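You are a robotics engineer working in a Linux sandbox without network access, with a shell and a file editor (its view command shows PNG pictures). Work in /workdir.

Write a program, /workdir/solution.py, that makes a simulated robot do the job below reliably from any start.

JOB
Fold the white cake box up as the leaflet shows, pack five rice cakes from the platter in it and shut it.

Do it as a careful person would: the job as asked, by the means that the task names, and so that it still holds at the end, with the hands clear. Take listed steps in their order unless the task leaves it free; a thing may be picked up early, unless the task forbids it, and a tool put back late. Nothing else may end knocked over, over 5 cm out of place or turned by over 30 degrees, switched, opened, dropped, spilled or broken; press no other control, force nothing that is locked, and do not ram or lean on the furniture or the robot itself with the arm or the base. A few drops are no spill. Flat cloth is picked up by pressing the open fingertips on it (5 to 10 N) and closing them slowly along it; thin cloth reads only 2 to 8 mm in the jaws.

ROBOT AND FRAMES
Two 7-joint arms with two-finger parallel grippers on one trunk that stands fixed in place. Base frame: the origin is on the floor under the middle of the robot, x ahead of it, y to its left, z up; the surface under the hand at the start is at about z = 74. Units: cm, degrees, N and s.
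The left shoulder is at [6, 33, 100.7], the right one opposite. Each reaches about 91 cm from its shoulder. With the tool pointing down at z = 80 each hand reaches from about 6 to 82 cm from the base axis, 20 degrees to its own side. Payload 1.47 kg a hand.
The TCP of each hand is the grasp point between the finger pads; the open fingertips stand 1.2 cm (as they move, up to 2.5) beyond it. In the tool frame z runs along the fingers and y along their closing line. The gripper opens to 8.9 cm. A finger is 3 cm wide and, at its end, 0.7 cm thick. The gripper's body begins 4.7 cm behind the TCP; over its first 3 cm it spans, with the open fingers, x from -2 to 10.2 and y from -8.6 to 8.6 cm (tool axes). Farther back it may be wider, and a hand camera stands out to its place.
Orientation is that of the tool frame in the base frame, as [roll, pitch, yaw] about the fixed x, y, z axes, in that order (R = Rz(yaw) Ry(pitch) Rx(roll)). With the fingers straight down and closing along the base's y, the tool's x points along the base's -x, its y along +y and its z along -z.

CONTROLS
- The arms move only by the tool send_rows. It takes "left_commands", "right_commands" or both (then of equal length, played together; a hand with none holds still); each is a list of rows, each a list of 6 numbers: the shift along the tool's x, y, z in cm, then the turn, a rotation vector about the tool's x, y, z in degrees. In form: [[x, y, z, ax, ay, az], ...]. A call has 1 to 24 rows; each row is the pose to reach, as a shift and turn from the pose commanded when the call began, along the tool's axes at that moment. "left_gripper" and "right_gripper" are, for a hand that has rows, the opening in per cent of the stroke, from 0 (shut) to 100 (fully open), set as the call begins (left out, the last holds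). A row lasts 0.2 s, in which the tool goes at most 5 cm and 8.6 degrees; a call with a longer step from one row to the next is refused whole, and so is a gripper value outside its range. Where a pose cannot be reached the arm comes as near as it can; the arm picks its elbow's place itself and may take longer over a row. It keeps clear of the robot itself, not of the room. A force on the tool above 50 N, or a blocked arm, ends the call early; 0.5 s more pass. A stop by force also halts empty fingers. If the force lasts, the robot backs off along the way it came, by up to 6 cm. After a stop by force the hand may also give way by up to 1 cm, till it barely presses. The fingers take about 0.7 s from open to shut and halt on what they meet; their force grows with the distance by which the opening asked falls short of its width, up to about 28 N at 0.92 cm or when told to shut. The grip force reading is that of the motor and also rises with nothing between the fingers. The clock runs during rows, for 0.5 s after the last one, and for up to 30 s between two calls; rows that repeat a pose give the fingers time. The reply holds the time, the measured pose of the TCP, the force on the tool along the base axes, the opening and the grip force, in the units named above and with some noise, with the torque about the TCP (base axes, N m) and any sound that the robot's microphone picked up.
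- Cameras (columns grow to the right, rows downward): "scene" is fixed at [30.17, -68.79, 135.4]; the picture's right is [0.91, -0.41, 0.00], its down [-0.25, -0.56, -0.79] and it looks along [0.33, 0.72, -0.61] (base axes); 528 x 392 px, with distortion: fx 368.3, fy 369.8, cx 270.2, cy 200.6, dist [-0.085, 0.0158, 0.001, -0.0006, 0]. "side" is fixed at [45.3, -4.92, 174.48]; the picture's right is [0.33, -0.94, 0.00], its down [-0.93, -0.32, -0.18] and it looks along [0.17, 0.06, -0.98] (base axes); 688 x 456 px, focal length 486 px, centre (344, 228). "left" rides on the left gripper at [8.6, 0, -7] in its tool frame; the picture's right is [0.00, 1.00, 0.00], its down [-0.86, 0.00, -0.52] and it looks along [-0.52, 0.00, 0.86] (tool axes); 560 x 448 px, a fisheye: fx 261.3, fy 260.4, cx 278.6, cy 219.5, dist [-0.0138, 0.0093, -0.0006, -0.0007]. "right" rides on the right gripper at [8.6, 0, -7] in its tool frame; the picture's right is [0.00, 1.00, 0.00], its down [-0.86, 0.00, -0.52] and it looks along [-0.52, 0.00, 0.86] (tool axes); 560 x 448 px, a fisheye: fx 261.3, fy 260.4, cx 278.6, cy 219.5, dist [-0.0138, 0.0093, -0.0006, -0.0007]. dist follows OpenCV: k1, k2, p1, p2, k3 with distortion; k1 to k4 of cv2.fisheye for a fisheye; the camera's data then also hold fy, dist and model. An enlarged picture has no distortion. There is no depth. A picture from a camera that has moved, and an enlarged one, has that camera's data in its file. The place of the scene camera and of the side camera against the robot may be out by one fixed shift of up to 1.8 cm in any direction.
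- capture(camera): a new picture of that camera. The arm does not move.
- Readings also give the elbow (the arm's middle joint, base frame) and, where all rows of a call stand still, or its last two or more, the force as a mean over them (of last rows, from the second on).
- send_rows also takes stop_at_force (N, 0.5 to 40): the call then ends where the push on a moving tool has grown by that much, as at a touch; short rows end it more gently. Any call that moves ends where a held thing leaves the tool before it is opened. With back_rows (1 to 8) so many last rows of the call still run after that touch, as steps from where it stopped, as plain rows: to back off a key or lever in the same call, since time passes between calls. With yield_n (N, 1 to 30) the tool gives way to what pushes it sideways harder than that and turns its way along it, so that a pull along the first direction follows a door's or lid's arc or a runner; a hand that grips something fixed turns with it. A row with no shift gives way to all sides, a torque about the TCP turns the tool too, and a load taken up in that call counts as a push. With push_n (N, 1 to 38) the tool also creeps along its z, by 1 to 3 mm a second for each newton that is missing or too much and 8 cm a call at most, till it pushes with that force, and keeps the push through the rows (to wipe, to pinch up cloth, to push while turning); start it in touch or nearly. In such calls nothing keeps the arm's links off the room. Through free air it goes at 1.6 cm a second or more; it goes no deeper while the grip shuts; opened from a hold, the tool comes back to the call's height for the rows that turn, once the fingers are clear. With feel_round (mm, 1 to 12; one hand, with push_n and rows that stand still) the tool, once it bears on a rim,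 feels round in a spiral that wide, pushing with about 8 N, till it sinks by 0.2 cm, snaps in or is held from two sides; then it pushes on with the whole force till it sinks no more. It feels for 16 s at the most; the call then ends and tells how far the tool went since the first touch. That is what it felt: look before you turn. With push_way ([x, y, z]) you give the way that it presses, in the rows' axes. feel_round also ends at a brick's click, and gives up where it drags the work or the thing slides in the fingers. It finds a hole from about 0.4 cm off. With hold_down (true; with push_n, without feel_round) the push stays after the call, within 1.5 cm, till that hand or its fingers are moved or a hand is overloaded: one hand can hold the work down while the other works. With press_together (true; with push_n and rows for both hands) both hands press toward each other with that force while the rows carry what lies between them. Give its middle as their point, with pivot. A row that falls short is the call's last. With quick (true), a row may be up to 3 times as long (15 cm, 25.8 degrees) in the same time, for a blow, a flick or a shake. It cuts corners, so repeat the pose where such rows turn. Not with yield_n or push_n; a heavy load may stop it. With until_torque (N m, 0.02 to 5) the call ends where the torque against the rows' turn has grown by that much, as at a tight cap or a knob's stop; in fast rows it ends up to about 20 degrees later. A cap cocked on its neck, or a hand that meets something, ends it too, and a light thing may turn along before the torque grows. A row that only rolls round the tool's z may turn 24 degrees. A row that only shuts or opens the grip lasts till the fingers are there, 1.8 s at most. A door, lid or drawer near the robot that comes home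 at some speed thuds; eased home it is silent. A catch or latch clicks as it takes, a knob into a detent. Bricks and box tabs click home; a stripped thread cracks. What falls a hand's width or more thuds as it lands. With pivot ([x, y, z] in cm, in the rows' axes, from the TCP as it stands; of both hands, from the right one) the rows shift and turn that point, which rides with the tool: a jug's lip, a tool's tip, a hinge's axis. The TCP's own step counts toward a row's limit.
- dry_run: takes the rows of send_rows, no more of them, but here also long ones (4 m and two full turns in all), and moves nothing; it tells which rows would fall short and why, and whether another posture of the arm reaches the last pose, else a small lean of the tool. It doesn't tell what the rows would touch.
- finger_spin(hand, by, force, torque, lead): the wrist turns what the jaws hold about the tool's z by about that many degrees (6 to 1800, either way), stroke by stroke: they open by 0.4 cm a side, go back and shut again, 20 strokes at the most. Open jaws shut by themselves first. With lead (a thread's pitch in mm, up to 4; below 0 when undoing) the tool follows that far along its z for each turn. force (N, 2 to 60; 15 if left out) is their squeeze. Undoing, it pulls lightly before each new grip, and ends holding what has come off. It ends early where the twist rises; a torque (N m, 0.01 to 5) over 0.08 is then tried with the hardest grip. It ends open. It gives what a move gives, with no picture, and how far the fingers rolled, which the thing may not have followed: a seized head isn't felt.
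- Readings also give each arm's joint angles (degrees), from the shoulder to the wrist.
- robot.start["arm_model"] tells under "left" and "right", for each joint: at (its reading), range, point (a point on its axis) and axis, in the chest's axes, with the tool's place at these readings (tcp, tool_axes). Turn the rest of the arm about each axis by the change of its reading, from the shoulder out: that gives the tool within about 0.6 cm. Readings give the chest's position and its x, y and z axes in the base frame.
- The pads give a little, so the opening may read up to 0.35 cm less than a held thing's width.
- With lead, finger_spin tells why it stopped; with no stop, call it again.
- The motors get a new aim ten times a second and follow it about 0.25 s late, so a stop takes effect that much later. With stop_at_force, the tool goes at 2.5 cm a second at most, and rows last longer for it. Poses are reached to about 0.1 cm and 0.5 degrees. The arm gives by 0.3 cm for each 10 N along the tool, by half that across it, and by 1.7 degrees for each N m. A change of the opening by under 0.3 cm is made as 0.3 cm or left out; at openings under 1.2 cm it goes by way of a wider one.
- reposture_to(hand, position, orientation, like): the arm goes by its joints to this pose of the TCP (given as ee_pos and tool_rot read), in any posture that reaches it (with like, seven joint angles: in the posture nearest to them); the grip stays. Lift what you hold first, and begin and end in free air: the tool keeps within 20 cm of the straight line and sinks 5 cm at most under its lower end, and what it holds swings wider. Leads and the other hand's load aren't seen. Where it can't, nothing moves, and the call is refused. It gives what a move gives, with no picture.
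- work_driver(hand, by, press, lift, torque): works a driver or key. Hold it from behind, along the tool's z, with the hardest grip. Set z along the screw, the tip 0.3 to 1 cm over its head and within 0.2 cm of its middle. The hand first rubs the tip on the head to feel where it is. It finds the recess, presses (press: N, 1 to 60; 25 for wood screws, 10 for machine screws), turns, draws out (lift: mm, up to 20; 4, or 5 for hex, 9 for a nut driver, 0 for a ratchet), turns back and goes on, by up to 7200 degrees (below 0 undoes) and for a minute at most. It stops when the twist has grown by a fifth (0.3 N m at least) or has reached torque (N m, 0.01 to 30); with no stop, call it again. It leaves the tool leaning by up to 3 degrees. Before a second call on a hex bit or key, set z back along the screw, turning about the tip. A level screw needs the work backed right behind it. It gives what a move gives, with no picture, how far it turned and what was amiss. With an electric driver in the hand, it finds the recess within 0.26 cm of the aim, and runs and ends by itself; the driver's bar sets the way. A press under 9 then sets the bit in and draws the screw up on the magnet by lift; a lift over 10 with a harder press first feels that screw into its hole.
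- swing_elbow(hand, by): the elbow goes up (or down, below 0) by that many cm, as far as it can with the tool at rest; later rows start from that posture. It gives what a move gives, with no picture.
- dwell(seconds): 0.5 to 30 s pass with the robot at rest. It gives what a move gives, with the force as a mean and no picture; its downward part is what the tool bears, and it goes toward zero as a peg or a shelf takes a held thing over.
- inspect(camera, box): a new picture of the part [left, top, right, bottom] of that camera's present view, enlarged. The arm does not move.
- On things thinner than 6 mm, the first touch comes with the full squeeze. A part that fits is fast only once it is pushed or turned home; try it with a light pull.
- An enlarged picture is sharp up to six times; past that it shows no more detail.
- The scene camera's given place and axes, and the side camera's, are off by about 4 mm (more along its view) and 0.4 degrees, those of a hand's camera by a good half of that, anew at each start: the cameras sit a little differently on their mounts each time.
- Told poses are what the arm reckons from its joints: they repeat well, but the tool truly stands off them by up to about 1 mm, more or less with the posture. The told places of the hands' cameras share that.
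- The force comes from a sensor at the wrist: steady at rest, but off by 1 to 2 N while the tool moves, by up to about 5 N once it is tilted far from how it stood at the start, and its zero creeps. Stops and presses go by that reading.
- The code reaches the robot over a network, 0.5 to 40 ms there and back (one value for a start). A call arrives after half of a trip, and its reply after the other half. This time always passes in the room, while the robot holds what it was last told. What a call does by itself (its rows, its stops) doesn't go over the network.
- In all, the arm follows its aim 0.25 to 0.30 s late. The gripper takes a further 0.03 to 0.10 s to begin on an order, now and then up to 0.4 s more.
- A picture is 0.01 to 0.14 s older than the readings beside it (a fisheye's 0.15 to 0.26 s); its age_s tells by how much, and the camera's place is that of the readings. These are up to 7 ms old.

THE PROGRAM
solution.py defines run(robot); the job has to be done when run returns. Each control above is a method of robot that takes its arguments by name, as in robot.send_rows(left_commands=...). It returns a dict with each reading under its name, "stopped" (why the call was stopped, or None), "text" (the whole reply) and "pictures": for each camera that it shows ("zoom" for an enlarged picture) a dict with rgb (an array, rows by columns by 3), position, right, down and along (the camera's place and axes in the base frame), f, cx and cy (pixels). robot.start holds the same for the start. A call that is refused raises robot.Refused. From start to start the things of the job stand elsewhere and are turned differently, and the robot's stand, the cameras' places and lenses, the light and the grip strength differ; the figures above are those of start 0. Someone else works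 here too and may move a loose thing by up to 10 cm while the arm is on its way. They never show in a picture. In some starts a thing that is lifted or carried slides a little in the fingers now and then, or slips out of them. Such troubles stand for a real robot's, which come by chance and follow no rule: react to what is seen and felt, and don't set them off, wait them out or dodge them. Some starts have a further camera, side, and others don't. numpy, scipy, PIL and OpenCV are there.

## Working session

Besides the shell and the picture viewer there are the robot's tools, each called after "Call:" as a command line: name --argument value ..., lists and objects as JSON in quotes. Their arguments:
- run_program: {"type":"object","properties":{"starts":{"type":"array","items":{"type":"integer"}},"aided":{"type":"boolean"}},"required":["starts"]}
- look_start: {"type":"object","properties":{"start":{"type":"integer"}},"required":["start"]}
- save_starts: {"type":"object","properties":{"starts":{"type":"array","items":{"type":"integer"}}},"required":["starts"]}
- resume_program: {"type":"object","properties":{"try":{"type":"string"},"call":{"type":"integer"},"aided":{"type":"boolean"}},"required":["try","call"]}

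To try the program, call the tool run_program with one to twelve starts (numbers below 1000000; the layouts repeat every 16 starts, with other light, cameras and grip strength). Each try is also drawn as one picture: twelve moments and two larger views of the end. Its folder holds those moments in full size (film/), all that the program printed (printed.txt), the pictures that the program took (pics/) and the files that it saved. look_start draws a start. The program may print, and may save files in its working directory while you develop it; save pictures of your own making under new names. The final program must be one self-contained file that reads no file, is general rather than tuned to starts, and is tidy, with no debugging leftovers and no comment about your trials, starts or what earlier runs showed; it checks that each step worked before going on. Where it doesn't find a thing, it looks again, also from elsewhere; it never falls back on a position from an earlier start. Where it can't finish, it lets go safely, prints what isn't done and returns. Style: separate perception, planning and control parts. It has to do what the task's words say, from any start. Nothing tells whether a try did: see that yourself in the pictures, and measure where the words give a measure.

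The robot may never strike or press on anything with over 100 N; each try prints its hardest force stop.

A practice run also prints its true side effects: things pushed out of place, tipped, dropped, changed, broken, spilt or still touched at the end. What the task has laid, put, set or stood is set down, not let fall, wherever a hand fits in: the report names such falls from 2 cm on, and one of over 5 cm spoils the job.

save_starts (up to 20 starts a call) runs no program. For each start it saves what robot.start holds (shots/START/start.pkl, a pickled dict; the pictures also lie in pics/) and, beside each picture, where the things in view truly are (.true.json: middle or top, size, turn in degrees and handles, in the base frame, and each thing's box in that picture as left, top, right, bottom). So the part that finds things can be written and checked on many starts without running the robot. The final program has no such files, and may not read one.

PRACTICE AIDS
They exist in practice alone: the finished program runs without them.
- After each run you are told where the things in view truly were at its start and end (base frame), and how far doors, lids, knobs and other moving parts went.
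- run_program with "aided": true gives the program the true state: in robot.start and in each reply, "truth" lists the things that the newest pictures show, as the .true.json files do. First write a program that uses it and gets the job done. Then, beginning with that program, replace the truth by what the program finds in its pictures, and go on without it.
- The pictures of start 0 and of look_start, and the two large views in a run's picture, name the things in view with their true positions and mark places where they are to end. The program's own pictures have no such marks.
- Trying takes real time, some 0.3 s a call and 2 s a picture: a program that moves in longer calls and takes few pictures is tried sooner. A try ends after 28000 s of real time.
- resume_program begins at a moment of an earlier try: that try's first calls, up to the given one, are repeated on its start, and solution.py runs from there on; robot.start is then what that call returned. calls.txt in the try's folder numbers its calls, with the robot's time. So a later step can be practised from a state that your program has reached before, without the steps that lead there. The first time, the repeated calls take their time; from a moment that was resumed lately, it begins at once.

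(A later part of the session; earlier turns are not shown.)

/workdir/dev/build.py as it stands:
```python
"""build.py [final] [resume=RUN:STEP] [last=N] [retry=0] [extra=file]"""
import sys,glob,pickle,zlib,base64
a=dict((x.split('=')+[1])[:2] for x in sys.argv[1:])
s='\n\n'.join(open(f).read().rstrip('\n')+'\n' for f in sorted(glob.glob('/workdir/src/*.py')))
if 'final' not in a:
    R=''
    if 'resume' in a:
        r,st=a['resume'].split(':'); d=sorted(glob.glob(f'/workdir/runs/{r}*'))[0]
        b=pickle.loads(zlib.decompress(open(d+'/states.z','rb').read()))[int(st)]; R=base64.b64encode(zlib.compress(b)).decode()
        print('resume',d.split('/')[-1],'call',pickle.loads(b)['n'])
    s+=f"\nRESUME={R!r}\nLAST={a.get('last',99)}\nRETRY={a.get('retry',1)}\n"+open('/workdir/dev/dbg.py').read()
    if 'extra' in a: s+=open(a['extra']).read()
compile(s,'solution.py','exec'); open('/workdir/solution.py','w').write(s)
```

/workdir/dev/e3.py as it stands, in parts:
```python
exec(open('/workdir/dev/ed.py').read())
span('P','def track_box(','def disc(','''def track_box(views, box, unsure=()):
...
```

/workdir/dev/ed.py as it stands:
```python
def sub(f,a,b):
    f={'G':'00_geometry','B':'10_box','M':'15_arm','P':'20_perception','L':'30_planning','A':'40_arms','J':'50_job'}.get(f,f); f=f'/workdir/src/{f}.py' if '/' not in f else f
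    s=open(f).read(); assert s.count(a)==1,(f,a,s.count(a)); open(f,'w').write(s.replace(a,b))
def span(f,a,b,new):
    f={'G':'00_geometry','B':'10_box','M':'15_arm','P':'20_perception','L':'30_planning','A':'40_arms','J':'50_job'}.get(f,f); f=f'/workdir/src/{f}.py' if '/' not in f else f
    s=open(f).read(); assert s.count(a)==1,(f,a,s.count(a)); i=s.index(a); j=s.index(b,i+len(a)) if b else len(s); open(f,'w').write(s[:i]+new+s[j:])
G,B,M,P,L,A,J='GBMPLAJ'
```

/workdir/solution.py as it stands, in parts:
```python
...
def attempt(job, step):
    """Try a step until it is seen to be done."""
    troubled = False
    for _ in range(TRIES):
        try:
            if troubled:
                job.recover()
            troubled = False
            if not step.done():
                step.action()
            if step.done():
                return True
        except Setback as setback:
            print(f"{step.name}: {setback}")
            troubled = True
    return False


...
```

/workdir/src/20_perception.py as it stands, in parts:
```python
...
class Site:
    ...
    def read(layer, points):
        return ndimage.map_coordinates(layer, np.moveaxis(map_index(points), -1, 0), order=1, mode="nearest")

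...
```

```bash
cd /workdir && cat src/15_arm.py src/30_planning.py
```

```text
# ======================================================================================
# Model of the arms
# ======================================================================================

HANDS = ("left", "right")
OTHER = {"left": "right", "right": "left"}
SHOULDER = {"left": vec(6, 33, 100.7), "right": vec(6, -33, 100.7)}
UPPER_ARM, FOREARM, WRIST_OFFSET, HAND_LENGTH = 29.77, 35.12, 7.6, 24.7
STROKE = 8.9              # widest opening of the gripper
FINGER_WIDTH, FINGER_THICKNESS = 3.0, 0.62


def finger_reach(opening):
    """How far the fingertips stand beyond the TCP."""
    return float(np.interp(opening, [0, 1.5, 3, 4.5, 6, 7.5, 8.9], [2.43, 2.52, 2.5, 2.37, 2.13, 1.77, 1.27]))


def pointing_down(camera, lean=0.0, towards=X):
    """Tool axes: fingers down, the camera on the given side, the wrist leaning some way."""
    upright = np.column_stack([camera, np.cross(-Z, camera), -Z])
    return rotation(np.cross(Z, towards) * lean) @ upright


def tips_at(point, R, opening=0.0):
    """The pose that puts the middle between the fingertips at a point."""
    return Pose(point - R[:, 2] * finger_reach(opening), R)


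def pad_at(point, R, opening, side):
    """The pose that puts the end of the pad of the finger on the given side at a point."""
    return tips_at(point - R[:, 1] * np.sign(R[:, 1] @ side) * opening / 2, R, opening)


def lowest_at(point, R):
    """The pose that puts the lowest part of the shut fingertips at a point."""
    corner = vec(FINGER_WIDTH / 2, FINGER_THICKNESS, 0) * np.sign(np.round(R[2], 2))
    return tips_at(point + R @ corner, R)


def hand_spheres(opening):
    """Spheres (x, y, z, radius) that fill the gripper and its camera, in the tool frame."""
    tip, half = finger_reach(opening), opening / 2
    one_side = [(x, half + 0.31, tip - z, 0.6) for z in (0.6, 1.9, 3.3) for x in (-1, 1)]
    one_side += [(0, half + 1, tip - 2.8, 1), (0, 2.6 + 0.44 * opening, tip - 4.6, 1.1),
                 (0, 4 + 0.38 * opening, tip - 6.4, 1.2), (0, 2.6, -7.4, 2.8), (0, 2, -10, 3.4),
                 (0, 1.8, -13, 3.7), (-4.2, 2.2, -10, 2.1)]
    return np.vstack([one_side, np.multiply(one_side, (1, -1, 1, 1)), [(8.8, 0, -7.9, 2.2), (5, 0, -11, 2)]])


class Postures:
    """How an arm stands, elbow up, at each of some tool poses."""

    def __init__(self, hand, poses, opening=0.0):
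        p, R = np.array([pose.p for pose in poses]), np.array([pose.R for pose in poses])
        shoulder, fingers, camera = SHOULDER[hand], R[:, :, 2], R[:, :, 0]

        def dot(a, b):
            return np.sum(a * b, -1, keepdims=True)

        top = p - HAND_LENGTH * fingers
        forearm = unit(top - shoulder)
        for _ in range(4):
            outward = unit(forearm - fingers * dot(forearm, fingers))
            wrist = top - WRIST_OFFSET * outward
            stretch = norm(wrist - shoulder)[:, None]
            line = (wrist - shoulder) / stretch
            up = unit(Z - line * line[:, 2:])
            span = np.minimum(stretch, UPPER_ARM + FOREARM - 0.1)
            foot = (span ** 2 + UPPER_ARM ** 2 - FOREARM ** 2) / (2 * span)
            self.elbow = shoulder + line * foot + up * np.sqrt(np.maximum(UPPER_ARM ** 2 - foot ** 2, 0))
            chord = unit(wrist - self.elbow)
            forearm = 0.975 * chord - 0.221 * np.cross(np.cross(line, up), chord)
        self.roll = np.degrees(np.arctan2(-dot(np.cross(outward, camera), fingers), dot(outward, camera)))[:, 0]
        self.stretch = stretch[:, 0]
        self.ease = np.minimum((64.5 - self.stretch) * 0.7, (170 - abs(self.roll)) / 8)

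        def limb(a, b, count, radius):
            centres = np.linspace(a, b, count, axis=1)
            return np.concatenate([centres, np.full((len(p), count, 1), radius)], -1)

        gripper = np.tile(hand_spheres(opening), (len(p), 1, 1))
        gripper[..., :3] = p[:, None] + gripper[..., :3] @ R.transpose(0, 2, 1)
        self.spheres = np.concatenate([gripper, limb(top, p - 15 * fingers, 4, 4.5), limb(wrist, top, 3, 5),
                                       limb(wrist - 34.25 * forearm, wrist, 10, 5)], 1)

    def gap_to(self, spheres):
        """For each pose, the least gap between the arm and some other spheres."""
        own, others = self.spheres.reshape(-1, 4), spheres.reshape(-1, 4)
        gaps = (cdist(own[:, :3], others[:, :3]) - others[:, 3]).min(1) - own[:, 3]
        return gaps.reshape(len(self.spheres), -1).min(1)


# ======================================================================================
# Planning
#
# First the fingers' paths for each kind of fold, in the box frame; then the choice of
# hands, places and routes.
# ======================================================================================

HOVER = 7.0               # a hand waits this far back along its fingers
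FOLDING_PLACE = vec(47, -12, 165)   # where both arms reach the walls well
CLOSING_PLACE = vec(47, -3, 165)    # and where they reach the lid well
OVERLOOK = {"left": Pose(vec(52, 22, 104), pointing_down(X)),
            "right": Pose(vec(52, -20, 104), pointing_down(X))}
LOOKOUT = {"left": Pose(vec(44, 24, 100), pointing_down(Y)),
           "right": Pose(vec(44, -42, 100), pointing_down(-Y))}


def hover(pose, distance=HOVER):
    return pose.shifted(-distance * pose.R[:, 2])


class EdgeFold:
    """Paths of a pad that lifts a flat panel by its edge and bends it over."""

    WIDE, NARROW, TILT = 6.0, 2.5, 4.5

    def __init__(self, name, width, flip):
        self.name, self.width = name, width
        self.hinge, self.out = PANELS[name].hinge * (1, 1, 0), PANELS[name].out
        self.camera = flip * np.cross(self.out, Z)
        self.opening = self.WIDE
        self.start = self.pad(width + 0.8, 0.8)

    def pad(self, distance, height, opening=WIDE, tilt=TILT, side=1):
        R = pointing_down(self.camera, tilt, self.out)
        return pad_at(self.hinge + self.out * distance + Z * height, R, opening, side * self.out)

    def lifting(self, overtravel, top):
        arc = [(self.width * cos(a), self.width * sin(a) + 0.1) for a in np.arange(top, 2, -3)[::-1]]
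        return [self.pad(d - overtravel, z) for d, z in [(self.width, 0.2), *arc]]

    def releasing(self):
        return [self.pad(self.width + 0.6, z) for z in (0.6 * self.width, 0.2)]

    def raising(self):
        path = [(0.77, 0.04), (0.71, 0.17), (0.6, 0.33), (0.46, 0.46), (0.25, 0.48), (0.1, 0.5)]
        return [self.pad(d * self.width, z * self.width) for d, z in path]

    def bending(self, angle):
        arm = self.width - 0.95
        return self.pad(arm * cos(angle) + CARD / 2 * sin(angle),
                        arm * sin(angle) + CARD / 2 * (1 - cos(angle)), self.NARROW)

    def keys(self):
        wide = [hover(self.start), self.start, *self.lifting(1.2, 44)[::7], self.raising()[-1]]
        return [(wide, self.WIDE), ([self.bending(a) for a in (110, 150)], self.NARROW)]


class RollOver(EdgeFold):
    """Paths that stand the front wall up and roll the inner wall over the ears."""

    STRADDLE = 4.7

    def __init__(self, flip):
        super().__init__("front", WALL + WALL_TOP + INNER, flip)

    def curling(self):
        path = [(5.8, 5.8), (3.8, 6.8), (1.5, 7.3), (-1, 7.4)]
        return [self.pad(d, z, tilt=min(14, 8 + 3 * k)) for k, (d, z) in enumerate(path)]

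    def letting_go(self):
        return [self.pad(d, z, tilt=14) for d, z in ((1.5, 7.4), (5, 7.6), (8, 9), (15, 9))]

    def straddling(self):
        path = [(11, 4), (7.2, 4.4), (5, 5.7), (3, 6.6), (1, 7.1), (-1, 7.1), (-3.2, 6.3)]
        return [self.pad(d, z, self.STRADDLE, 30, -1) for d, z in path]

    def rolling(self):
        """Poses and openings that keep one finger behind the wall and turn the inner wall down."""
        steps = []
        for angle, tilt in ((0, 30), (20, 22), (40, 12), (55, 5)):
            d = -WALL_TOP * sin(45 + angle / 2) - 3.4 * cos(angle) - CARD / 2 * sin(angle)
            z = WALL + CARD / 2 + WALL_TOP * cos(45 + angle / 2) - 3.4 * sin(angle) + CARD / 2 * cos(angle)
            opening = (CARD / 2 - d) / cos(tilt)
            steps.append((self.pad(d, z, opening, tilt, -1), opening))
        return steps

    def pinch(self, height, opening):
        """Jaws over the double wall, with the outer finger on its outside."""
        return self.pad(CARD / 2, height, opening, 0)

    def on_rim(self, across, height):
        return tips_at(vec(across, FRONT_Y, RIM_Z + height), pointing_down(self.camera))

    def keys(self):
        wide = [hover(self.start), self.start, *self.curling()[1::2], self.letting_go()[-1]]
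        return [(wide, self.WIDE), (self.straddling()[::2], self.STRADDLE), ([self.pinch(0.9, 3)], 3)]


class EarFold:
    """Paths of open jaws that sweep an ear in and press it over, against its side wall."""

    OPENING, PEAK = 4.2, 148

    def __init__(self, side, end, flip):
        self.side, self.end, self.R = side, end, pointing_down(flip * Y)
        self.opening = self.OPENING
        self.tip = EAR_Y + EAR[end]
        self.start = self.jaws(16.6, self.tip + 0.1)
        self.pressing = 0.45 + EAR[end] * sin(self.PEAK)

    def jaws(self, across, along, opening=OPENING):
        return pad_at(vec(self.side * across, self.end * along, 2), self.R, opening, self.side * X)

    def sweeping(self):
        path = [(13, self.tip - 0.1), (10.1, self.tip - 1.4), (10.1, 8), (8.85, 6.5)]
        return [self.jaws(*point) for point in path] + [self.pressed(self.OPENING)]

    def pressed(self, opening):
        return self.jaws(8.85, 8.3 - 0.8 * EAR[self.end], opening)

    def keys(self):
        return [([hover(self.start), self.start, *self.sweeping(), hover(self.pressed(3))], self.OPENING)]


class LidPush:
    """Paths of a finger that gets behind the lid and pushes it upright."""

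    LEAN = 50

    def __init__(self, flip):
        self.camera = flip * X
        self.opening = 0.0
        self.start = self.finger(FLAP_Y + 4, 3, self.LEAN, 0)

    def finger(self, y, z, lean, opening):
        return pad_at(vec(0, y, z), pointing_down(self.camera, lean, Y), opening, -Y)

    def standing_up(self):
        arc = [(10, 19.5), (20, 19), (30, 19), (40, 18.7), (50, 18.2), (60, 17.7), (70, 17), (80, 16), (88, 15)]
        return [self.finger(END_Y + r * cos(a), r * sin(a), self.LEAN, 0) for a, r in arc]

    def keys(self):
        return [([self.start, *self.standing_up()[::4]], 0)]


class LidFork(LidPush):
    """And of the open jaws that go on from there: one finger lowers the lid, the other backs the wall."""

    FORK, MOST_LEAN = 8.0, 65

    def lowering(self, slope):
        """The pose that holds the lid at that angle over the tray, with the arm's give allowed for."""
        arm, slope = np.interp(slope, [0, 15, 45, 60, 92], [7.7, 7.5, 7.1, 7.3, 10]), slope - 2
        ahead, up = arm * cos(slope) - CARD / 2 * sin(slope), arm * sin(slope) + CARD / 2 * (1 + cos(slope))
        lean = min(self.MOST_LEAN, bearing(vec(ahead + 0.2, up + 0.8)))
        return self.finger(END_Y - ahead, WALL + up, lean, self.FORK)

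    def keys(self):
        return super().keys() + [([self.lowering(a) for a in (92, 60, 0)], self.FORK)]


class FlapTuck:
    """Paths of the hand before the box: it holds the tray down and tucks the flap in."""

    SLOPE = 27            # of the lid, when the hand leaves the tray for the flap

    def __init__(self, flip):
        self.R = pointing_down(flip * X, 55, -Y)
        self.opening = 0.0
        self.start = lowest_at(vec(0, FRONT_Y + 0.35, RIM_Z + 0.4), self.R)

    def corner(self, y, z):
        """The pose that puts the fingertips' upper edge there."""
        return tips_at(vec(0, y, z) - self.R[:, 1] * np.sign(self.R[1, 1]) * FINGER_THICKNESS, self.R)

    def tucking(self, slope, droop):
        """The pose that makes the flap droop by that angle when the lid has that slope."""
        y, z = END_Y - LID * cos(slope), WALL + CARD / 2 + LID * sin(slope)
        arm = min(2.3, (z - RIM_Z - 1.25) / max(sin(droop), 0.1))
        return self.corner(y - arm * cos(droop) - CARD / 2 * sin(droop), z - arm * sin(droop) + CARD / 2 * cos(droop))

    def above_flap(self):
        return [self.corner(FRONT_Y - 7, 13), self.tucking(self.SLOPE, 0).shifted(Z * 2)]

    def guiding(self):
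        """Slopes of the lid, and the poses that lead the flap down behind the front wall."""
        return [(slope, self.tucking(slope, min(100, 70 + 2.2 * slope))) for slope in np.linspace(self.SLOPE, 9, 10)]

    def keys(self):
        return [([hover(self.start), self.start, *self.above_flap()], 0)]


class Pinch:
    """Jaws that take a standing wall, to slide the box by it or to rock the tray through some angles."""

    def __init__(self, name, flip, angles):
        out = PANELS[name].out
        wall = vec(0, FRONT_Y, 2.2) if name == "front" else vec(*PANELS[name].hinge[:2], 2.0)
        lean = (min(angles) + max(angles)) / 2
        wall = wall + Z * sin(lean) * FINGER_WIDTH / 4
        R = pointing_down(flip * np.cross(out, Z), lean, -Y)
        self.opening, self.angles, self.level = 4.0, angles, tips_at(wall, R)
        self.start = self.rocked(tips_at(wall + 0.3 * out * (name != "front"), R, self.opening), angles[0])
        self.grip = self.rocked(self.level, angles[0])

    @staticmethod
    def rocked(pose, angle):
        return pose.turned(PANELS["floor"].hinge, -X * angle)

    def rocking(self, start, end):
        return [self.rocked(self.level, angle) for angle in np.linspace(start, end, 2 + int(abs(end - start) / 6))]

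    def keys(self):
        return [([hover(self.start), self.start], self.opening), (self.rocking(min(self.angles), max(self.angles)), 0)]


class Team(NamedTuple):
    """One hand works while the other holds the box down."""
    hand: str
    task: object
    hold: Pose
    margin: float


class Planner:
    """Chooses hands, poses and routes that keep the arms in reach and clear."""

    def __init__(self, site):
        self.site = site

    @staticmethod
    def box_spheres(box):
        """Small spheres over those parts of the box that stand up from the table."""
        points = [vec(0, 0, -100)[None]]
        for name in PANELS:
            corners = box.corners(name)
            middle = corners.mean(0)
            for size in (1, 0.75, 0.5, 0.25) if name == "lid" else (1,):
                points.append(along_polygon(middle + size * (corners - middle), 1.2))
        points = np.vstack(points)
        points = box.to_base(points[abs(points[:, 2]) > 0.8])
        return np.column_stack([points, np.full(len(points), CARD / 2)])

    def margin(self, postures):
        """For each pose, how far it stays from the arm's limits and the things on the table."""
        return np.minimum(postures.ease, 2 * self.site.headroom(postures))

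    def sweep(self, hand, task, box):
        """The least margin of a hand over a task's key poses, and the room that it takes."""
        postures = [Postures(hand, [box.pose(pose) for pose in poses], opening) for poses, opening in task.keys()]
        margin = min(min(self.margin(each).min(), 4) - 0.002 * abs(each.roll).max() for each in postures)
        return margin, np.vstack([each.spheres for each in postures])

    def choose_hand(self, box, tasks):
        """A hand and the task that it does best while the other hand looks on."""
        def margin(option):
            own, room = self.sweep(*option, box)
            other = OTHER[option[0]]
            return min(own, Postures(other, [LOOKOUT[other]], STROKE).gap_to(room)[0])
        return max(itertools.product(HANDS, tasks), key=margin)

    def choose_pair(self, box, rear_tasks, front_tasks):
        """A hand for the lid with its task, and the other hand's task at the front wall."""
        def margin(option):
            hand, rear, front = option
            return min(self.sweep(hand, rear, box)[0], self.sweep(OTHER[hand], front, box)[0])
        return max(itertools.product(HANDS, rear_tasks, front_tasks), key=margin)

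    def choose_team(self, box, tasks, spot):
        """The best team for one of some tasks, with the other hand pressing on a spot."""
        stances = [(lean, pointing_down(heading(camera), lean, heading(towards)))
                   for lean in (0, 14, 27) for towards in range(0, 360, 45 if lean else 360)
                   for camera in range(0, 360, 30)]
        holds = [lowest_at(vec(*spot, CARD + 0.4), R) for _, R in stances]
        awkward = 0.02 * np.array([lean for lean, _ in stances])
        walls, best = self.box_spheres(box), None
        for hand in HANDS:
            down, up = (Postures(OTHER[hand], [box.pose(hover(hold, back)) for hold in holds]) for back in (0, HOVER))
            own = np.min([self.margin(down), self.margin(up), 2 * down.gap_to(walls) + 1], 0)
            for task in tasks:
                margin, room = self.sweep(hand, task, box)
                if best and margin < best.margin:
                    continue
                score = np.minimum(np.min([own, down.gap_to(room), up.gap_to(room) + 0.5], 0), margin)
                score = score - awkward - 0.002 * abs(down.roll)
                if not best or score.max() > best.margin:
                    best = Team(hand, task, holds[np.argmax(score)], score.max())
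        return best

    def viewpoint(self, box, point, hands=HANDS):
        """A hand, and the pose from which its camera looks down on a point."""
        poses = [Pose(point + Z * 21 - heading(a) * 3, pointing_down(heading(a), lean, -heading(a)))
                 for lean in (0, 15, -15) for a in range(0, 360, 15)]
        upright = np.array([-pose.R[2, 2] for pose in poses])
        scores = {}
        for hand in hands:
            postures = Postures(hand, poses, 6.5)
            margin = np.minimum(self.margin(postures), postures.gap_to(self.box_spheres(box)))
            scores[hand] = np.minimum(margin, 4) + 30 * upright - 0.003 * abs(postures.roll) - 0.02 * postures.stretch
        hand = max(scores, key=lambda hand: scores[hand].max())
        return hand, poses[np.argmax(scores[hand])]

    def footing(self, box, panels, shifts=0):
        """By how much the floor or some panels are too near the table's edge for a finger to stand beside them."""
        corners = box.to_base(np.vstack([box.corners(name) for name in ("floor", *panels)])) + shifts
        return np.maximum(2.5 - self.site.read(self.site.support, corners).min(-1), 0)

    def work_place(self, box, wanted, panels):
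        """The free place nearest to the wanted one at which the box hardly overhangs and panels have their footing."""
        box = box.at(wanted)
        shifts = np.array(list(itertools.product(np.arange(-6, 9.1, 0.5), np.arange(-16, 10.1, 0.5), [0])))
        points = box.to_base(box.edge_points(2.0)) + shifts[:, None]
        lack = np.maximum(3.5 - self.site.read(self.site.room, points).min(1), 0)
        lack += np.maximum(-4 - self.site.read(self.site.support, points).min(1), 0)
        lack += self.footing(box, panels, shifts[:, None])
        return wanted + shifts[np.argmin(norm(shifts) + 5 * lack)]

    def slide(self, box, goal, pinches):
        """A hand, its pinch and the places through which it slides the box to a goal."""
        goal = vec(*goal[:2], box.place[2] + wrap(goal[2] - box.place[2]))
        outline, travel = box.edge_points(1.5), goal - box.place
        ways = []
        for dx, dy, share in itertools.product(range(-12, 13, 4), range(-16, 17, 4), (0.1, 0.5, 0.9)):
            via = box.place + travel * (0.5, 0.5, share) + (dx, dy, 0)
            places = np.vstack([np.linspace(box.place, via, 12), np.linspace(via, goal, 12)[1:]])
            points = np.array([box.at(place).to_base(outline) for place in places])
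            room = np.minimum(self.site.read(self.site.room, points), points[..., 0] - 13).min(1)
            length = norm(np.diff(places[:, :2], axis=0)).sum() + 10 * abs(share - 0.5)
            ways.append((0.05 * length + np.sum(np.maximum(2.5 - room, 0) ** 2), places))
        best = None
        for (cost, places), hand, pinch in itertools.product(sorted(ways, key=lambda way: way[0])[:25], HANDS, pinches):
            postures = Postures(hand, [box.at(place).pose(pinch.grip) for place in places])
            margin = min(self.margin(postures).min(), self.sweep(hand, pinch, box)[0])
            cost += 5 * max(2 - margin, 0) ** 2 + 1000 * (abs(np.diff(postures.roll)).max() > 90)
            if not best or cost < best[0]:
                best = cost, hand, pinch, places
        return best[1:]

    @staticmethod
    def crossing(hand, start, goal, roll):
        """Poses between two poses that roll the wrist, now at `roll`, the way it can go."""
        def outward(p, tilt):
            return bearing(p - SHOULDER[hand] + 22 * rotation(tilt)[:, 2])

        def split(pose):
            axis = np.cross(-Z, pose.R[:, 2])
            tilt = axis / max(norm(axis), 1e-9) * np.degrees(np.arccos(np.clip(-pose.R[2, 2], -1, 1)))
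            return tilt, wrap(bearing(rotation(-tilt) @ pose.R[:, 0]) - outward(pose.p, tilt))

        (tilt0, roll0), (tilt1, roll1) = split(start), split(goal)
        roll0 += 360 * round((roll - roll0) / 360)
        count = int(max(abs(roll1 - roll0) / 7, norm(goal.p - start.p) / 3, norm(tilt1 - tilt0) / 4)) + 1
        poses = []
        for share in np.arange(1, count + 1) / count:
            p, tilt = start.p + share * (goal.p - start.p), tilt0 + share * (tilt1 - tilt0)
            camera = heading(outward(p, tilt) + roll0 + share * (roll1 - roll0))
            poses.append(Pose(p, rotation(tilt) @ pointing_down(camera)))
        return poses

    def route(self, hand, start, goal, roll, opening, other, walls):
        """The cost and the poses of the best way up, over and down to a goal."""
        options = []
        for height in (0, 12, 16, 21, 27, 33):
            up, over = (pose.shifted(Z * max(0, self.site.table + height - pose.p[2])) for pose in (start, goal))
            poses = [start.shifted(rise) for rise in np.linspace(0, up.p - start.p, 4)[1:] if rise[2] > 0]
            poses += self.crossing(hand, up, over, roll)
            poses += [goal.shifted(rise) for rise in np.linspace(over.p - goal.p, 0, 4)[1:] if over.p[2] > goal.p[2]]
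            postures = Postures(hand, poses, opening)
            gaps = np.min([postures.gap_to(other), postures.gap_to(walls), self.site.headroom(postures)], 0)
            reach = (64.5 - postures.stretch).min()
            cost = np.sum(np.maximum(2 - gaps, 0) ** 2) + 10 * max(1 - reach, 0) ** 2 + 0.03 * len(poses)
            options.append((cost, poses))
        return min(options, key=lambda option: option[0])

    def routes(self, box, poses, rolls, openings, goals):
        """Legs (hand, poses) that bring the hands to their goals, one hand at a time."""
        direct = [list(order) for order in itertools.permutations(goals.items())]
        detours = [[(hand, LOOKOUT[hand])] + order for hand in HANDS for order in direct if order[0][0] != hand]
        walls, best = self.box_spheres(box), None
        for order in direct + detours:
            now, rolled, legs, total = dict(poses), dict(rolls), [], 0
            for hand, goal in order:
                other = Postures(OTHER[hand], [now[OTHER[hand]]], openings[OTHER[hand]]).spheres
                cost, way = self.route(hand, now[hand], goal, rolled[hand], openings[hand], other, walls)
                now[hand], rolled[hand] = goal, 0
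                legs, total = legs + [(hand, way)], total + cost + 1
            if not best or total < best[0]:
                best = total, legs
        return best[1]

    @staticmethod
    def cake_grip(cake, R):
        return tips_at(cake + Z * (0.7 + FINGER_WIDTH / 4 * abs(R[2, 0])), R, CAKE_WIDTH)

    @staticmethod
    def cake_room(pose, opening, others):
        """How far the fingers of a grip stay from the other cakes."""
        if not len(others):
            return np.inf
        tips = [pose.p + pose.R @ (x, y * (opening / 2 + FINGER_THICKNESS), 2) for x in (-1.5, 0, 1.5) for y in (-1, 1)]
        return cdist(np.array(tips)[:, :2], np.array(others)[:, :2]).min() - CAKE_WIDTH / 2

    def cake_place(self, box, packed):
        """A free place on the box's floor: one of the neat ones if possible."""
        spare = list(itertools.product(np.arange(-5, 5.1, 0.5), np.arange(-3.4, 4.4, 0.5)))

        def room(place):
            point = box.to_base(vec(*place, CARD))
            fingers = self.cake_room(self.cake_grip(point, box.axes @ pointing_down(X)), 5, packed)
            return min([fingers + 0.3] + [norm((point - cake)[:2]) - CAKE_WIDTH for cake in packed])

        return next((place for place in CAKE_PLACES if room(place) > 0.2), None) or max(spare, key=room)

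    def cake_stances(self, box, hand, cake, others, headings):
        """Grips of a hand on a cake, each with its margin and its wrist's roll."""
        stances = list(itertools.product((0, 15, -15, 30, -30), headings))
        poses = [self.cake_grip(cake, pointing_down(heading(a), lean, heading(a))) for lean, a in stances]
        down, up = (Postures(hand, [hover(pose, back) for pose in poses], 6.5) for back in (0, HOVER))
        room = [3 * self.cake_room(pose, 6.5, others) + 2 for pose in poses]
        gaps = np.minimum(self.site.headroom(down, PLATTER_HEIGHT + CAKE_HEIGHT), down.gap_to(self.box_spheres(box)))
        margins = np.minimum(np.min([down.ease, up.ease, room, 2 * gaps + 1], 0), 3)
        return poses, margins - 0.05 * abs(np.array(stances)[:, 0]), down.roll

    def choose_grip(self, box, cake, others):
        """The hand and the grip with which a cake is best taken."""
        best = None
        for hand in HANDS:
            poses, margins, rolls = self.cake_stances(box, hand, cake, others, range(0, 360, 15))
            scores = margins - 0.004 * abs(rolls) + 0.2 * (hand == "left")
            if not best or scores.max() > best[0]:
                best = scores.max(), hand, poses[np.argmax(scores)]
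        return best[1:]

    def choose_release(self, box, hand, place, roll):
        """The hand's pose, in the box frame, that sets a cake down at a place."""
        point = box.to_base(vec(*place, CARD))
        poses, margins, rolls = self.cake_stances(box, hand, point, [], box.place[2] + vec(0, 180))
        best = poses[np.argmax(margins - 0.004 * abs(rolls - roll))]
        return Pose(box.to_box(best.p), box.axes.T @ best.R)

    def carrying(self, hand, box, start, goal, roll):
        """Poses that carry a cake to above its place, as low as the way allows."""
        def at_height(pose, height):
            return pose.shifted(Z * (goal.p[2] - CARD + height - pose.p[2]))

        poses = []
        for pose in [start, *self.crossing(hand, start, goal, roll)]:
            near = np.all(abs(box.to_box(pose.p)[:2]) < vec(SIDE_X, END_Y) + 9)
            poses.append(at_height(pose, 1.1 + (RIM_Z if near else PLATTER_HEIGHT + CAKE_HEIGHT)))
        return poses
```

```bash
cd /workdir && cat > /tmp/e.py <<'EOF'
exec(open('dev/ed.py').read())
sub(J,'''        except Setback as setback:
            print(f"{step.name}: {setback}")
''','''        except Exception as setback:      # whatever went wrong, the hands have to let go
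            print(f"{step.name}: {setback}")
''')
EOF
python3 /tmp/e.py && awk 'length>120' src/*.py; python3 dev/build.py final && wc solution.py && cp -r src src_v2 && cp solution.py solution_v2.py && cat src/20_perception.py
```

```text
 1967 11067 93279 solution.py
# ======================================================================================
# Perception
#
# The card is told from the table by its tint, which shadows and sun leave nearly alone.
# ======================================================================================

NOMINAL_TABLE = 74.0
WOOD_COLOUR = vec(1.18, 1.0, 0.78)   # of the table, in a light in which the card is white
WOOD_TINT = 0.19          # by how much it is warmer than the card
CELL = 0.5                # of the maps of the table
MAP_X, MAP_Y = np.arange(0, 110, CELL), np.arange(-75, 60, CELL)


def map_points(height):
    x, y = np.meshgrid(MAP_X, MAP_Y, indexing="ij")
    return np.dstack([x, y, np.full(x.shape, height)])


def map_index(points):
    return (points[..., :2] - (MAP_X[0], MAP_Y[0])) / CELL


def fill(mask, polygon, value=1):
    cv2.fillPoly(mask, [np.round(np.clip(polygon, -2000, 2000) * 16).astype(np.int32)], value, shift=4)


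def grow(mask, radius):
    size = 2 * int(round(radius)) + 1
    return cv2.dilate(mask.astype(np.uint8), cv2.getStructuringElement(cv2.MORPH_ELLIPSE, (size, size))) > 0


class Calibration(NamedTuple):
    """What the flat blank tells about a hand's camera."""
    mount: np.ndarray = np.zeros(6)     # how it truly sits: shift and turn in its own axes
    white: np.ndarray = None            # the colour in which it shows the card


class View:
    """The white-balanced picture of a hand's fisheye camera, with what the robot hides masked out."""

    def __init__(self, hand, picture, robot_spheres, calibration):
        self.hand, (self.mount, self.white) = hand, calibration
        self.centre = np.array(picture["position"], float)
        self.axes = np.array([picture[key] for key in ("right", "down", "along")], float)
        self.focal, self.middle = vec(picture["f"], picture["fy"]), vec(picture["cx"], picture["cy"])
        self.distortion = np.array(picture["dist"], float)
        self.raw = cv2.GaussianBlur(picture["rgb"].astype(np.float32), (0, 0), 0.6)
        self.clear = self.clear_part(robot_spheres)
        if self.white is None:
            self.white = self.table_colour() / WOOD_COLOUR
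        red, green, blue = cv2.split(self.raw)
        red = np.where(red > 245, np.maximum(red, green * (green / (blue + 1)) ** 0.85), red)   # clipped in the sun
        self.rgb = np.dstack([red, green, blue]) / self.white.astype(np.float32)
        red, green, blue = cv2.split(self.rgb)
        self.tint = (red - blue) / (red + blue + 10)
        self.purple = ((blue + red) / 2 - green) / (blue + green + 10) > 0.09
        self.purple &= (blue > 1.2 * green + 3) & (self.clear > 0)
        self.leaf = self.purple | ((green > 1.08 * red + 2) & (green > 1.08 * blue + 2))   # with its cakes
        self.black = self.rgb.max(-1) < 28

    def colours_at(self, points):
        """The raw colours, relative to their green, of those points that are in sight and well exposed."""
        pixels = self.project(points)
        colours = np.column_stack([self.sample(channel, pixels) for channel in cv2.split(self.raw)])
        colours = colours[(self.sample(self.clear, pixels) > 0.99) & (abs(colours.max(1) - 142) < 103)] + 5
        return colours / colours[:, 1:2]

    def table_colour(self):
        """The colour of the warmest large thing at the table's height."""
        colours = self.colours_at(map_points(NOMINAL_TABLE)[(MAP_X > 35) & (MAP_X < 75)].reshape(-1, 3))
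        if len(colours) < 100:
            return WOOD_COLOUR
        warmth = colours[:, 0] / colours[:, 2]
        return np.median(colours[warmth > 0.86 * np.percentile(warmth, 85)], 0)

    def clear_part(self, spheres):
        rows, columns = np.indices(self.raw.shape[:2])
        inside = np.hypot(columns - self.middle[0], rows - self.middle[1]) < 1.06 * self.focal[0]
        inside &= rows < self.middle[1] + 0.58 * self.focal[1]
        hidden = (~inside).astype(np.uint8)
        for *centre, radius in spheres:
            sight = np.array(centre) - self.centre
            if norm(sight) > radius + 2.5 and unit(sight) @ self.axes[2] > -0.2:
                u = unit(np.cross(sight, (0.1, 0.2, 1)))
                turns = np.arange(0, 360, 30)[:, None]
                ring = cos(turns) * u + sin(turns) * np.cross(unit(sight), u)
                fill(hidden, self.project(centre + ring * (radius * 1.12 + 0.15)))
        return (1 - hidden).astype(np.float32)

    def project(self, points, mount=None):
        mount = self.mount if mount is None else mount
        seen = ((points - self.centre) @ self.axes.T - mount[:3]) @ rotation(mount[3:])
        across = norm(seen[..., :2]) + 1e-9
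        angle = np.arctan2(across, seen[..., 2])
        bent = 1 + np.polyval([*self.distortion[::-1], 0], np.minimum(angle, 1.4) ** 2)
        return self.middle + self.focal * seen[..., :2] * (angle * bent / across)[..., None]

    def sample(self, image, pixels):
        at = np.atleast_2d(pixels[..., 0]).astype(np.float32), np.atleast_2d(pixels[..., 1]).astype(np.float32)
        return cv2.remap(image.astype(np.float32), *at, cv2.INTER_LINEAR).reshape(pixels.shape[:-1])

    def from_above(self, image, height):
        """An image of this view laid on the map, and which cells of the map it shows."""
        points = map_points(height)
        pixels = self.project(points)
        steep = (self.centre[2] - height) > 0.4 * norm(points - self.centre)
        return self.sample(image, pixels), (self.sample(self.clear, pixels) > 0.99) & steep

    def shadow_map(self, box):
        """The cells of the map that the box covers or hides from this camera."""
        mask = np.zeros((len(MAP_X), len(MAP_Y)), np.uint8)
        for name in PANELS:
            rays = box.to_base(box.corners(name)) - self.centre
            cast = self.centre + rays * ((box.table - self.centre[2]) / np.minimum(rays[:, 2:], -2))
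            fill(mask, map_index(cast)[:, ::-1])
        return mask > 0


TABLE, CUT, OUTSIDE, WHITE = range(4)   # what a ray can meet: cut edges are dark, outer faces vary
STEPS = np.arange(-36, 36.1, 0.5)       # pixels across an edge


def panel_planes(name):
    """The planes (normal, offset) that bound a flat panel, and the kind of surface of each."""
    outline = PANELS[name].outline
    creases = [panel for key, panel in PANELS.items() if name in (key, panel.parent)]
    planes, kinds = [(*Z, CARD), (*-Z, 0)], [WHITE, OUTSIDE]
    for a, b in zip(outline, np.roll(outline, -1, 0)):
        normal = unit(vec(b[1] - a[1], a[0] - b[0]))
        normal *= np.sign(normal @ (a - outline.mean(0)))
        planes.append((*normal, 0, normal @ a))
        creased = any(abs(((a + b) / 2 - crease.hinge[:2]) @ crease.out[:2]) < 0.01
                      and norm(crease.hinge[:2] - (a + b) / 2) < 3 for crease in creases)
        kinds.append(OUTSIDE if creased else CUT)
    return np.array(planes), np.array(kinds)


def panel_samples(name):
    """Points along the edges of both faces of a flat panel, and the edges' directions."""
    outline, points, tangents = PANELS[name].outline, [], []
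    for a, b in zip(outline, np.roll(outline, -1, 0)):
        along = np.linspace(a, b, int(norm(b - a) / 0.5) + 1)[1:-1]
        points += [(*point, z) for point in along for z in (0, CARD)]
        tangents += [(*unit(b - a), 0)] * 2 * len(along)
    return np.array(points), np.array(tangents)


PLANES = {name: panel_planes(name) for name in PANELS}
SAMPLES = {name: panel_samples(name) for name in PANELS}


def cast_rays(box, eye, targets):
    """The kind, the normal and the distance of what an eye sees towards some points (box frame)."""
    rays = unit(targets - eye)
    kinds, normals = np.full(len(rays), TABLE), np.tile(Z, (len(rays), 1))
    depths = (eye[2] + 0.2) / np.maximum(-rays[:, 2], 0.01)
    for name, (planes, surfaces) in PLANES.items():
        p, R = box.frames[name]
        facing = planes[:, :3] @ R.T
        slopes = rays @ facing.T + 1e-12
        crossings = (planes[:, 3] - facing @ (eye - p)) / slopes
        entries = np.where(slopes < 0, crossings, -np.inf)
        entry, plane = entries.max(1), entries.argmax(1)
        hit = (entry > 0) & (entry < np.minimum(np.where(slopes > 0, crossings, np.inf).min(1), depths))
        kinds[hit], normals[hit], depths[hit] = surfaces[plane[hit]], facing[plane[hit]], entry[hit]
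    kinds[(kinds == OUTSIDE) & (normals[:, 2] > 0.7)] = WHITE
    return kinds, normals, depths


class Edges:
    """The edges of some panels that a view should show, and the picture's steps near each of them."""

    def __init__(self, view, box, names=PANELS):
        self.view, eye = view, box.to_box(view.centre)
        self.panel = np.concatenate([[list(PANELS).index(name)] * len(SAMPLES[name][0]) for name in names])
        self.flat, tangents = (np.vstack([SAMPLES[name][k] for name in names]) for k in (0, 1))
        points = self.points(box)
        distance = norm(points - eye)
        across = unit(np.cross(self.points(box, tangents) - points, points - eye) + 1e-9)
        across *= distance[:, None] / view.focal[0]
        kind, normal, depth = cast_rays(box, eye, points + 1.2 * across)
        kind2, normal2, depth2 = cast_rays(box, eye, points - 1.2 * across)
        keep = (kind != kind2) | (np.sum(normal * normal2, 1) < 0.7) | (abs(depth - depth2) > 1.5)
        keep &= np.minimum(depth, depth2) > distance - 0.5
        keep &= view.sample(view.clear, view.project(box.to_base(points))) > 0.99
        contrast = (np.minimum(kind, kind2) <= CUT) & (np.maximum(kind, kind2) == WHITE)
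        polarity = (np.sign(kind - kind2) * contrast)[keep]
        self.panel, self.flat, points, across = (values[keep] for values in (self.panel, self.flat, points, across))
        self.scale = view.focal[0] / distance[keep]
        self.pixels = view.project(box.to_base(points))
        self.normals = unit(view.project(box.to_base(points + across)) - self.pixels)
        self.weights = np.where(polarity, 1.0, 0.5)
        self.strengths = self.find_steps(polarity) if keep.any() else np.zeros((0, len(STEPS)))

    def find_steps(self, polarity):
        """Across each edge, how clear a step there is at each distance."""
        view, profile = self.view, self.pixels[:, None] + STEPS[:, None] * self.normals[:, None]
        tint, blue = view.sample(view.tint, profile), np.log(view.sample(view.rgb[..., 2], profile) + 10)
        rise, warming = (ndimage.gaussian_filter1d(values, 1.2, axis=1, order=1) for values in (blue, tint))
        ahead, behind = (np.roll(ndimage.uniform_filter1d(tint, 5, axis=1), shift, 1) for shift in (-6, 6))
        white = np.clip(2.5 - 3.3 * np.where(polarity[:, None] > 0, ahead, behind) / WOOD_TINT, 0, 1)
        signed = np.maximum(polarity[:, None] * rise, -2 * polarity[:, None] * warming)
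        steepness = np.where(polarity[:, None], signed, np.hypot(rise, 2 * warming))
        peaks = steepness >= ndimage.maximum_filter1d(steepness, 5, axis=1)
        peaks &= ndimage.minimum_filter1d(view.sample(view.clear, profile), 11, axis=1) > 0.99
        return peaks * np.clip((steepness - 0.012) / 0.04, 0, 1) * np.where(polarity[:, None], white, 1)

    def points(self, box, offsets=0):
        p, R = (np.array([box.frames[name][k] for name in PANELS])[self.panel] for k in (0, 1))
        return p + np.einsum("nij,nj->ni", R, self.flat + offsets)

    def shifts(self, box, mount=None):
        """By how many pixels the edges move across themselves for another state of the box."""
        return np.sum((self.view.project(box.to_base(self.points(box)), mount) - self.pixels) * self.normals, 1)

    def closeness(self, shifts, reach):
        return np.maximum(1 - ((STEPS - shifts[:, None]) / (1 + reach * self.scale[:, None])) ** 2, 0)

    def match(self, reach):
        """For each edge, the shift to the likeliest step within a reach (cm), and its worth."""
        worth = self.strengths * self.closeness(np.zeros(len(self.scale)), reach)
        return STEPS[worth.argmax(1)], worth.max(1) * self.weights

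    def support(self, shifts, reach):
        """How well the picture bears out the edges, for each row of shifts."""
        spread = np.zeros_like(self.strengths)
        for k in range(-16, 17):
            closeness = 1 - (k / 2 / (1 + reach * self.scale[:, None])) ** 2
            spread = np.maximum(spread, np.roll(self.strengths, k, 1) * closeness)
        index = np.clip(np.round(2 * (shifts - STEPS[0])).astype(int), 0, len(STEPS) - 1)
        return spread[np.arange(len(spread)), index] @ self.weights


def best_change(found, box, change, trials, costs):
    """Of some small changes to the box, the one that the pictures bear out best."""
    score = -costs
    for edges in found:
        slopes = np.array([edges.shifts(change(step)) - edges.shifts(box) for step in np.eye(trials.shape[1])])
        score += edges.support(edges.shifts(box) + trials @ slopes, 0.25)
    return change(trials[np.argmax(score)])


def align_box(views, box, names, loose):
    """Search over grids, first for the box's place and then for the angles of its loose creases."""
    found = [Edges(view, box, names) for view in views]
    points = np.vstack([box.to_base(edges.points(box)) for edges in found] + [box.origin])
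    lever = np.cross(Z, box.origin - points.mean(0)) * np.radians(1) + Z
    grid = np.array(list(itertools.product(*[np.arange(-1.5, 1.6, 0.25)] * 2, np.arange(-5, 5.1))))
    moves = grid * (1, 1, 0) + grid[:, 2:] * lever
    box = best_change(found, box, lambda move: box.at(box.place + move), moves, 0.5 * norm(grid * (1, 1, 0.3)))
    turns = np.arange(-12, 12.1)[:, None]
    for name in loose:
        box = best_change(found, box, lambda turn: box.folded({name: box.angles[name] + turn[0]}),
                          turns, 0.5 * norm(turns))
    return box


class Fit(NamedTuple):
    box: Box
    share: float          # of the expected edge points that the pictures bear out
    firmness: float       # how many of them hold the box in its least fixed direction

    @property
    def good(self):
        return self.share > 0.45 and self.firmness > 6


def fit_box(views, box, unsure=()):
    """Refine the box's place and, a little, the angles of the panels that stand."""
    names = [name for name in PANELS if not set(lineage(name)) & set(unsure)]
    loose = [name for name in names if box.angles[name] > 5 and "front" not in lineage(name)]
    box = align_box(views, box, names, loose)
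    guess = np.concatenate([box.place, [box.angles[name] for name in loose]])
    stiffness = np.concatenate([[0.1] * 3, [0.08] * len(loose)])

    def unpack(values):
        return box.at(values[:3]).folded(dict(zip(loose, values[3:])))

    values = guess
    for reach in (0.4, 0.25):
        found = [Edges(view, unpack(values), names) for view in views]
        matches = [edges.match(reach) for edges in found]

        def residuals(values):
            trial = unpack(values)
            return np.concatenate([(edges.shifts(trial) - shifts) / edges.scale * np.sqrt(worth)
                                   for edges, (shifts, worth) in zip(found, matches)] + [(values - guess) * stiffness])

        values = least_squares(residuals, values, loss="soft_l1", f_scale=reach / 3, max_nfev=6).x
    box = unpack(values)
    found = [Edges(view, box, names) for view in views]
    worth = np.concatenate([edges.match(0.15)[1] for edges in found])
    slopes = np.vstack([np.column_stack([edges.shifts(box.at(box.place + move)) / edges.scale
                                         for move in np.diag((1, 1, 5))]) for edges in found])
    firmness = np.linalg.eigvalsh(slopes.T * worth @ slopes)[0]
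    return Fit(box, worth.sum() / (1 + sum(edges.weights.sum() for edges in found)), firmness)


def likeliest_fold(views, box, states):
    """The state of some creases, at or near one of the given ones, that the pictures show best, and by what lead."""
    creases = list(states[0])
    names = [name for name in PANELS if set(lineage(name)) & set(creases)]
    turns = np.array(list(itertools.product(np.arange(-6, 6.1, 1.5), repeat=len(creases))))
    results = []
    for state in states:
        def change(turn):
            return box.folded({crease: state[crease] + angle for crease, angle in zip(creases, turn)})

        anchor = box.folded(state)
        near = best_change([Edges(view, anchor, names) for view in views], anchor, change, turns, 0.2 * norm(turns))
        found = [Edges(view, near, names) for view in views]
        results.append((near, sum(np.sum(edges.match(0.2)[1] - 0.4 * edges.weights) for edges in found)))
    best, score = max(results, key=lambda result: result[1])
    return best, score - max(other for near, other in results
                             if any(abs(near.angles[crease] - best.angles[crease]) > 15 for crease in creases))


def card_colour(views, box):
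    """The colour in which some views of one camera show the flat blank."""
    points = box.to_base(np.array(list(itertools.product(range(-8, 9), range(-17, 28), [CARD]))))
    return np.median(np.vstack([view.colours_at(points) for view in views] + [[view.white] * 20 for view in views]), 0)


def calibrate(views, box):
    """From views of the flat blank, find the table's height and each camera's calibration."""
    def unpack(values):
        return Box(values[:3], values[3]), dict(zip(HANDS, values[4:].reshape(2, 6)))

    values = np.concatenate([box.place, [box.table], np.zeros(12)])
    for reach in (0.8, 0.5, 0.3):
        found = [Edges(view, box) for view in views]
        matches = [edges.match(reach) for edges in found]

        def residuals(values):
            trial, mounts = unpack(values)
            misfits = [(edges.shifts(trial, mounts[edges.view.hand]) - shifts) / edges.scale * np.sqrt(worth)
                       for edges, (shifts, worth) in zip(found, matches)]
            return np.concatenate(misfits + [values[4:] * 0.2, [(values[3] - NOMINAL_TABLE) * 0.3]] * 8)

        values = least_squares(residuals, values, loss="soft_l1", f_scale=reach / 4).x
        box, mounts = unpack(values)
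        for view in views:
            view.mount = mounts[view.hand]
    return box, {hand: Calibration(mounts[hand], card_colour([view for view in views if view.hand == hand], box))
                 for hand in HANDS}


def search_box(views, box, yaws, radius):
    """The box's rough place: the best match of its silhouette within a radius and some yaws."""
    evidence = []
    for view in views:
        tint, shown = view.from_above(view.tint, box.table)
        coloured = view.from_above(view.leaf | view.black, box.table)[0]
        evidence.append(np.clip(1 - 2 * np.maximum(tint / WOOD_TINT, coloured), -1, 1) * shown)
    if not any(box.angles.values()):
        views, evidence = views[:1], [sum(evidence)]
    i, j = np.round(map_index(box.origin)).astype(int)
    half = int(40 / CELL)
    anchor = map_points(0)[i, j, :2]
    near = norm(map_points(0)[..., :2] - anchor) <= radius
    best_score, best = -np.inf, box
    for yaw in yaws:
        score = 0
        for view, card in zip(views, evidence):
            shape = np.pad(view.shadow_map(box.at([*anchor, yaw])), half)[i:i + 2 * half + 1, j:j + 2 * half + 1]
            rim = shape & grow(~shape, 4)
            template = 0.15 * shape + rim - 1.0 * (grow(shape, 4) & ~shape)
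            score = score + signal.fftconvolve(card, template[::-1, ::-1], "same")
        a, b = np.unravel_index(np.argmax(np.where(near, score, -np.inf)), near.shape)
        if score[a, b] > best_score:
            best_score, best = score[a, b], box.at([MAP_X[a], MAP_Y[b], yaw])
    return best


def settle_box(views, box, unsure):
    """Fit the box again and again, until it stays where it is."""
    for _ in range(3):
        fit = fit_box(views, box, unsure)
        if fit.box.distance_to(box) < 0.7:
            break
        box = box.at(fit.box.place)
    return fit


def track_box(views, box, unsure):
    """Look for the box where it was, then near there, and as a last resort everywhere."""
    def search(turn, radius):
        return settle_box(views, search_box(views, box, box.place[2] + np.arange(-turn, turn, 4), radius), unsure)

    here = settle_box(views, box, unsure)
    seen = here.good or (here.share > 0.36 and here.firmness > 2 and here.box.distance_to(box) < 0.7)
    if not seen or here.share < 0.6:
        near = search(48, 14)
        if near.good and (not seen or near.share > here.share + 0.04):
            return near
    if seen:
        return here
    far = search(180, 50)
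    elsewhere = norm(far.box.origin - box.origin) > 3     # turned on the spot, the tray only looks alike
    return far if far.good and far.share > 0.63 and elsewhere else None


def find_box(views, box, unsure):
    """Track the box and, if that is open, see which half it rests on; gives it and the creases still unsure."""
    cases = [(box, unsure)]
    if HALVES <= unsure:
        cases = [(box.folded({half: 0, "lid": 0}), unsure - {half}) for half in sorted(HALVES, key=box.angles.get)]
    found = []
    for guess, rest in cases:
        fit = track_box(views, guess, rest)
        if fit:
            found.append((fit, rest))
            if fit.share > 0.65:
                break
    if not found:
        raise Setback("the box isn't seen")
    fit, rest = max(found, key=lambda case: case[0].share)
    return fit.box, rest


def disc(radius, size):
    offsets = CELL * np.arange(-int(size / CELL), int(size / CELL) + 1)
    return np.clip((radius - np.hypot(*np.meshgrid(offsets, offsets))) / CELL + 0.5, 0, 1)


def platter_match(views, box):
    """For each cell of the map, how well the platter's leaf fits there."""
    evidence = 0
    for view in views:
        leaf, shown = view.from_above(view.leaf, box.table + PLATTER_HEIGHT)
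        evidence = evidence + (2 * leaf - 1) * (shown & ~grow(view.shadow_map(box), 2))
    return signal.fftconvolve(np.clip(evidence, -1, 1), disc(PLATTER_RADIUS - 1, PLATTER_RADIUS), "same")


class Site:
    """A map of the table: where it is free, and how high things stand on it."""

    def __init__(self, views, box):
        self.table = box.table
        match = platter_match(views, box)
        if match.max() < 300:
            raise Setback("the platter isn't seen")
        self.platter = map_points(box.table).reshape(-1, 3)[np.argmax(match)]
        wood = self.under_platter()
        for view in views:
            tint, shown = view.from_above(view.tint, box.table)
            wood = wood | (shown & (tint > 0.55 * WOOD_TINT)) | view.shadow_map(box)
        labels = ndimage.label(ndimage.binary_opening(wood, iterations=2))[0]
        wood = ndimage.binary_fill_holes(labels == 1 + np.argmax(np.bincount(labels.ravel())[1:]))
        middle = wood.any(0) & (abs(MAP_Y) < 45)
        slope, edge = stats.siegelslopes(MAP_X[wood.argmax(0)][middle], MAP_Y[middle])
        self.support = map_points(0) @ (1, -slope, 0) - edge     # how far behind the table's front edge
        self.blocked = ~ndimage.binary_closing(wood, iterations=3) & (self.support > 6)
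        self.draw()

    def under_platter(self):
        return norm(map_points(self.table) - self.platter) < PLATTER_RADIUS

    def draw(self):
        distance, platter = ndimage.distance_transform_edt, self.under_platter()
        heaps = np.minimum(1.5 * CELL * distance(self.blocked), 35)
        self.height = np.where(platter, PLATTER_HEIGHT + CAKE_HEIGHT, heaps)
        self.room = CELL * (distance(~(self.blocked | platter)) - distance(self.blocked | platter))

    def track_platter(self, views, box):
        """Follow the platter if the views show it elsewhere; gives how far it has moved."""
        match, points = platter_match(views, box), map_points(self.table)
        match[norm(points - self.platter) > 15] = -np.inf
        if match.max() < 150 or match.max() < self.read(np.maximum(match, -1e4), self.platter[None])[0] + 100:
            return 0.0
        before, self.platter = self.platter, points.reshape(-1, 3)[np.argmax(match)]
        self.draw()
        return norm(self.platter - before)

    @staticmethod
    def read(layer, points):
        return ndimage.map_coordinates(layer, np.moveaxis(map_index(points), -1, 0), order=1, mode="nearest")

    def headroom(self, postures, ignored=0.0):
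        """For each pose, how far the arm stays above the things taller than `ignored`."""
        spheres = postures.spheres
        height = self.read(self.height, spheres)
        height[height < ignored + 0.05] = 0
        gaps = spheres[..., 2] - spheres[..., 3] - self.table - height
        return np.where((height > 0) | (spheres[..., 3] > 1), gaps, np.inf).min(1)


def find_cakes(view, box, site):
    """The cakes in a view, each as the middle of its underside."""
    middle = 0.55 * CAKE_HEIGHT
    level = box.table + PLATTER_HEIGHT + middle
    purple = ndimage.binary_fill_holes(ndimage.binary_closing(view.purple, iterations=2))
    share, shown = view.from_above(purple, level)
    template, points, cakes = disc(CAKE_WIDTH / 2, CAKE_WIDTH), map_points(level), []
    cover = signal.fftconvolve(share * shown, template / template.sum(), "same")
    while cover.max() > 0.45:
        point = points.reshape(-1, 3)[np.argmax(cover)]
        for _ in range(3):
            near = norm(points - point) < CAKE_WIDTH / 2 + 0.5
            point = np.average(points[near], 0, share[near] + 1e-6)
        cover[norm(points - points.reshape(-1, 3)[np.argmax(cover)]) < 0.8 * CAKE_WIDTH] = 0
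        on_platter = norm((point - site.platter)[:2]) < PLATTER_RADIUS
        base = box.table + (PLATTER_HEIGHT if on_platter else CARD if box.holds(point) else 0)
        ray = point - view.centre
        cake = view.centre + ray * (base + middle - view.centre[2]) / ray[2] - Z * middle
        if on_platter or (site.read(site.room, cake[None])[0] > -3 and site.read(site.support, cake[None])[0] > 0):
            cakes.append(cake)
    return cakes


def cake_in_hand(view, pose):
    """Whether a hand's own view shows a cake between its fingers."""
    top = np.array(list(itertools.product(np.arange(-1.5, 1.6, 0.25), (-0.8, -0.4, 0, 0.4, 0.8), [1.2])))
    return view.sample(view.purple, view.project(pose.p + top @ pose.R.T)).mean() > 0.35
```

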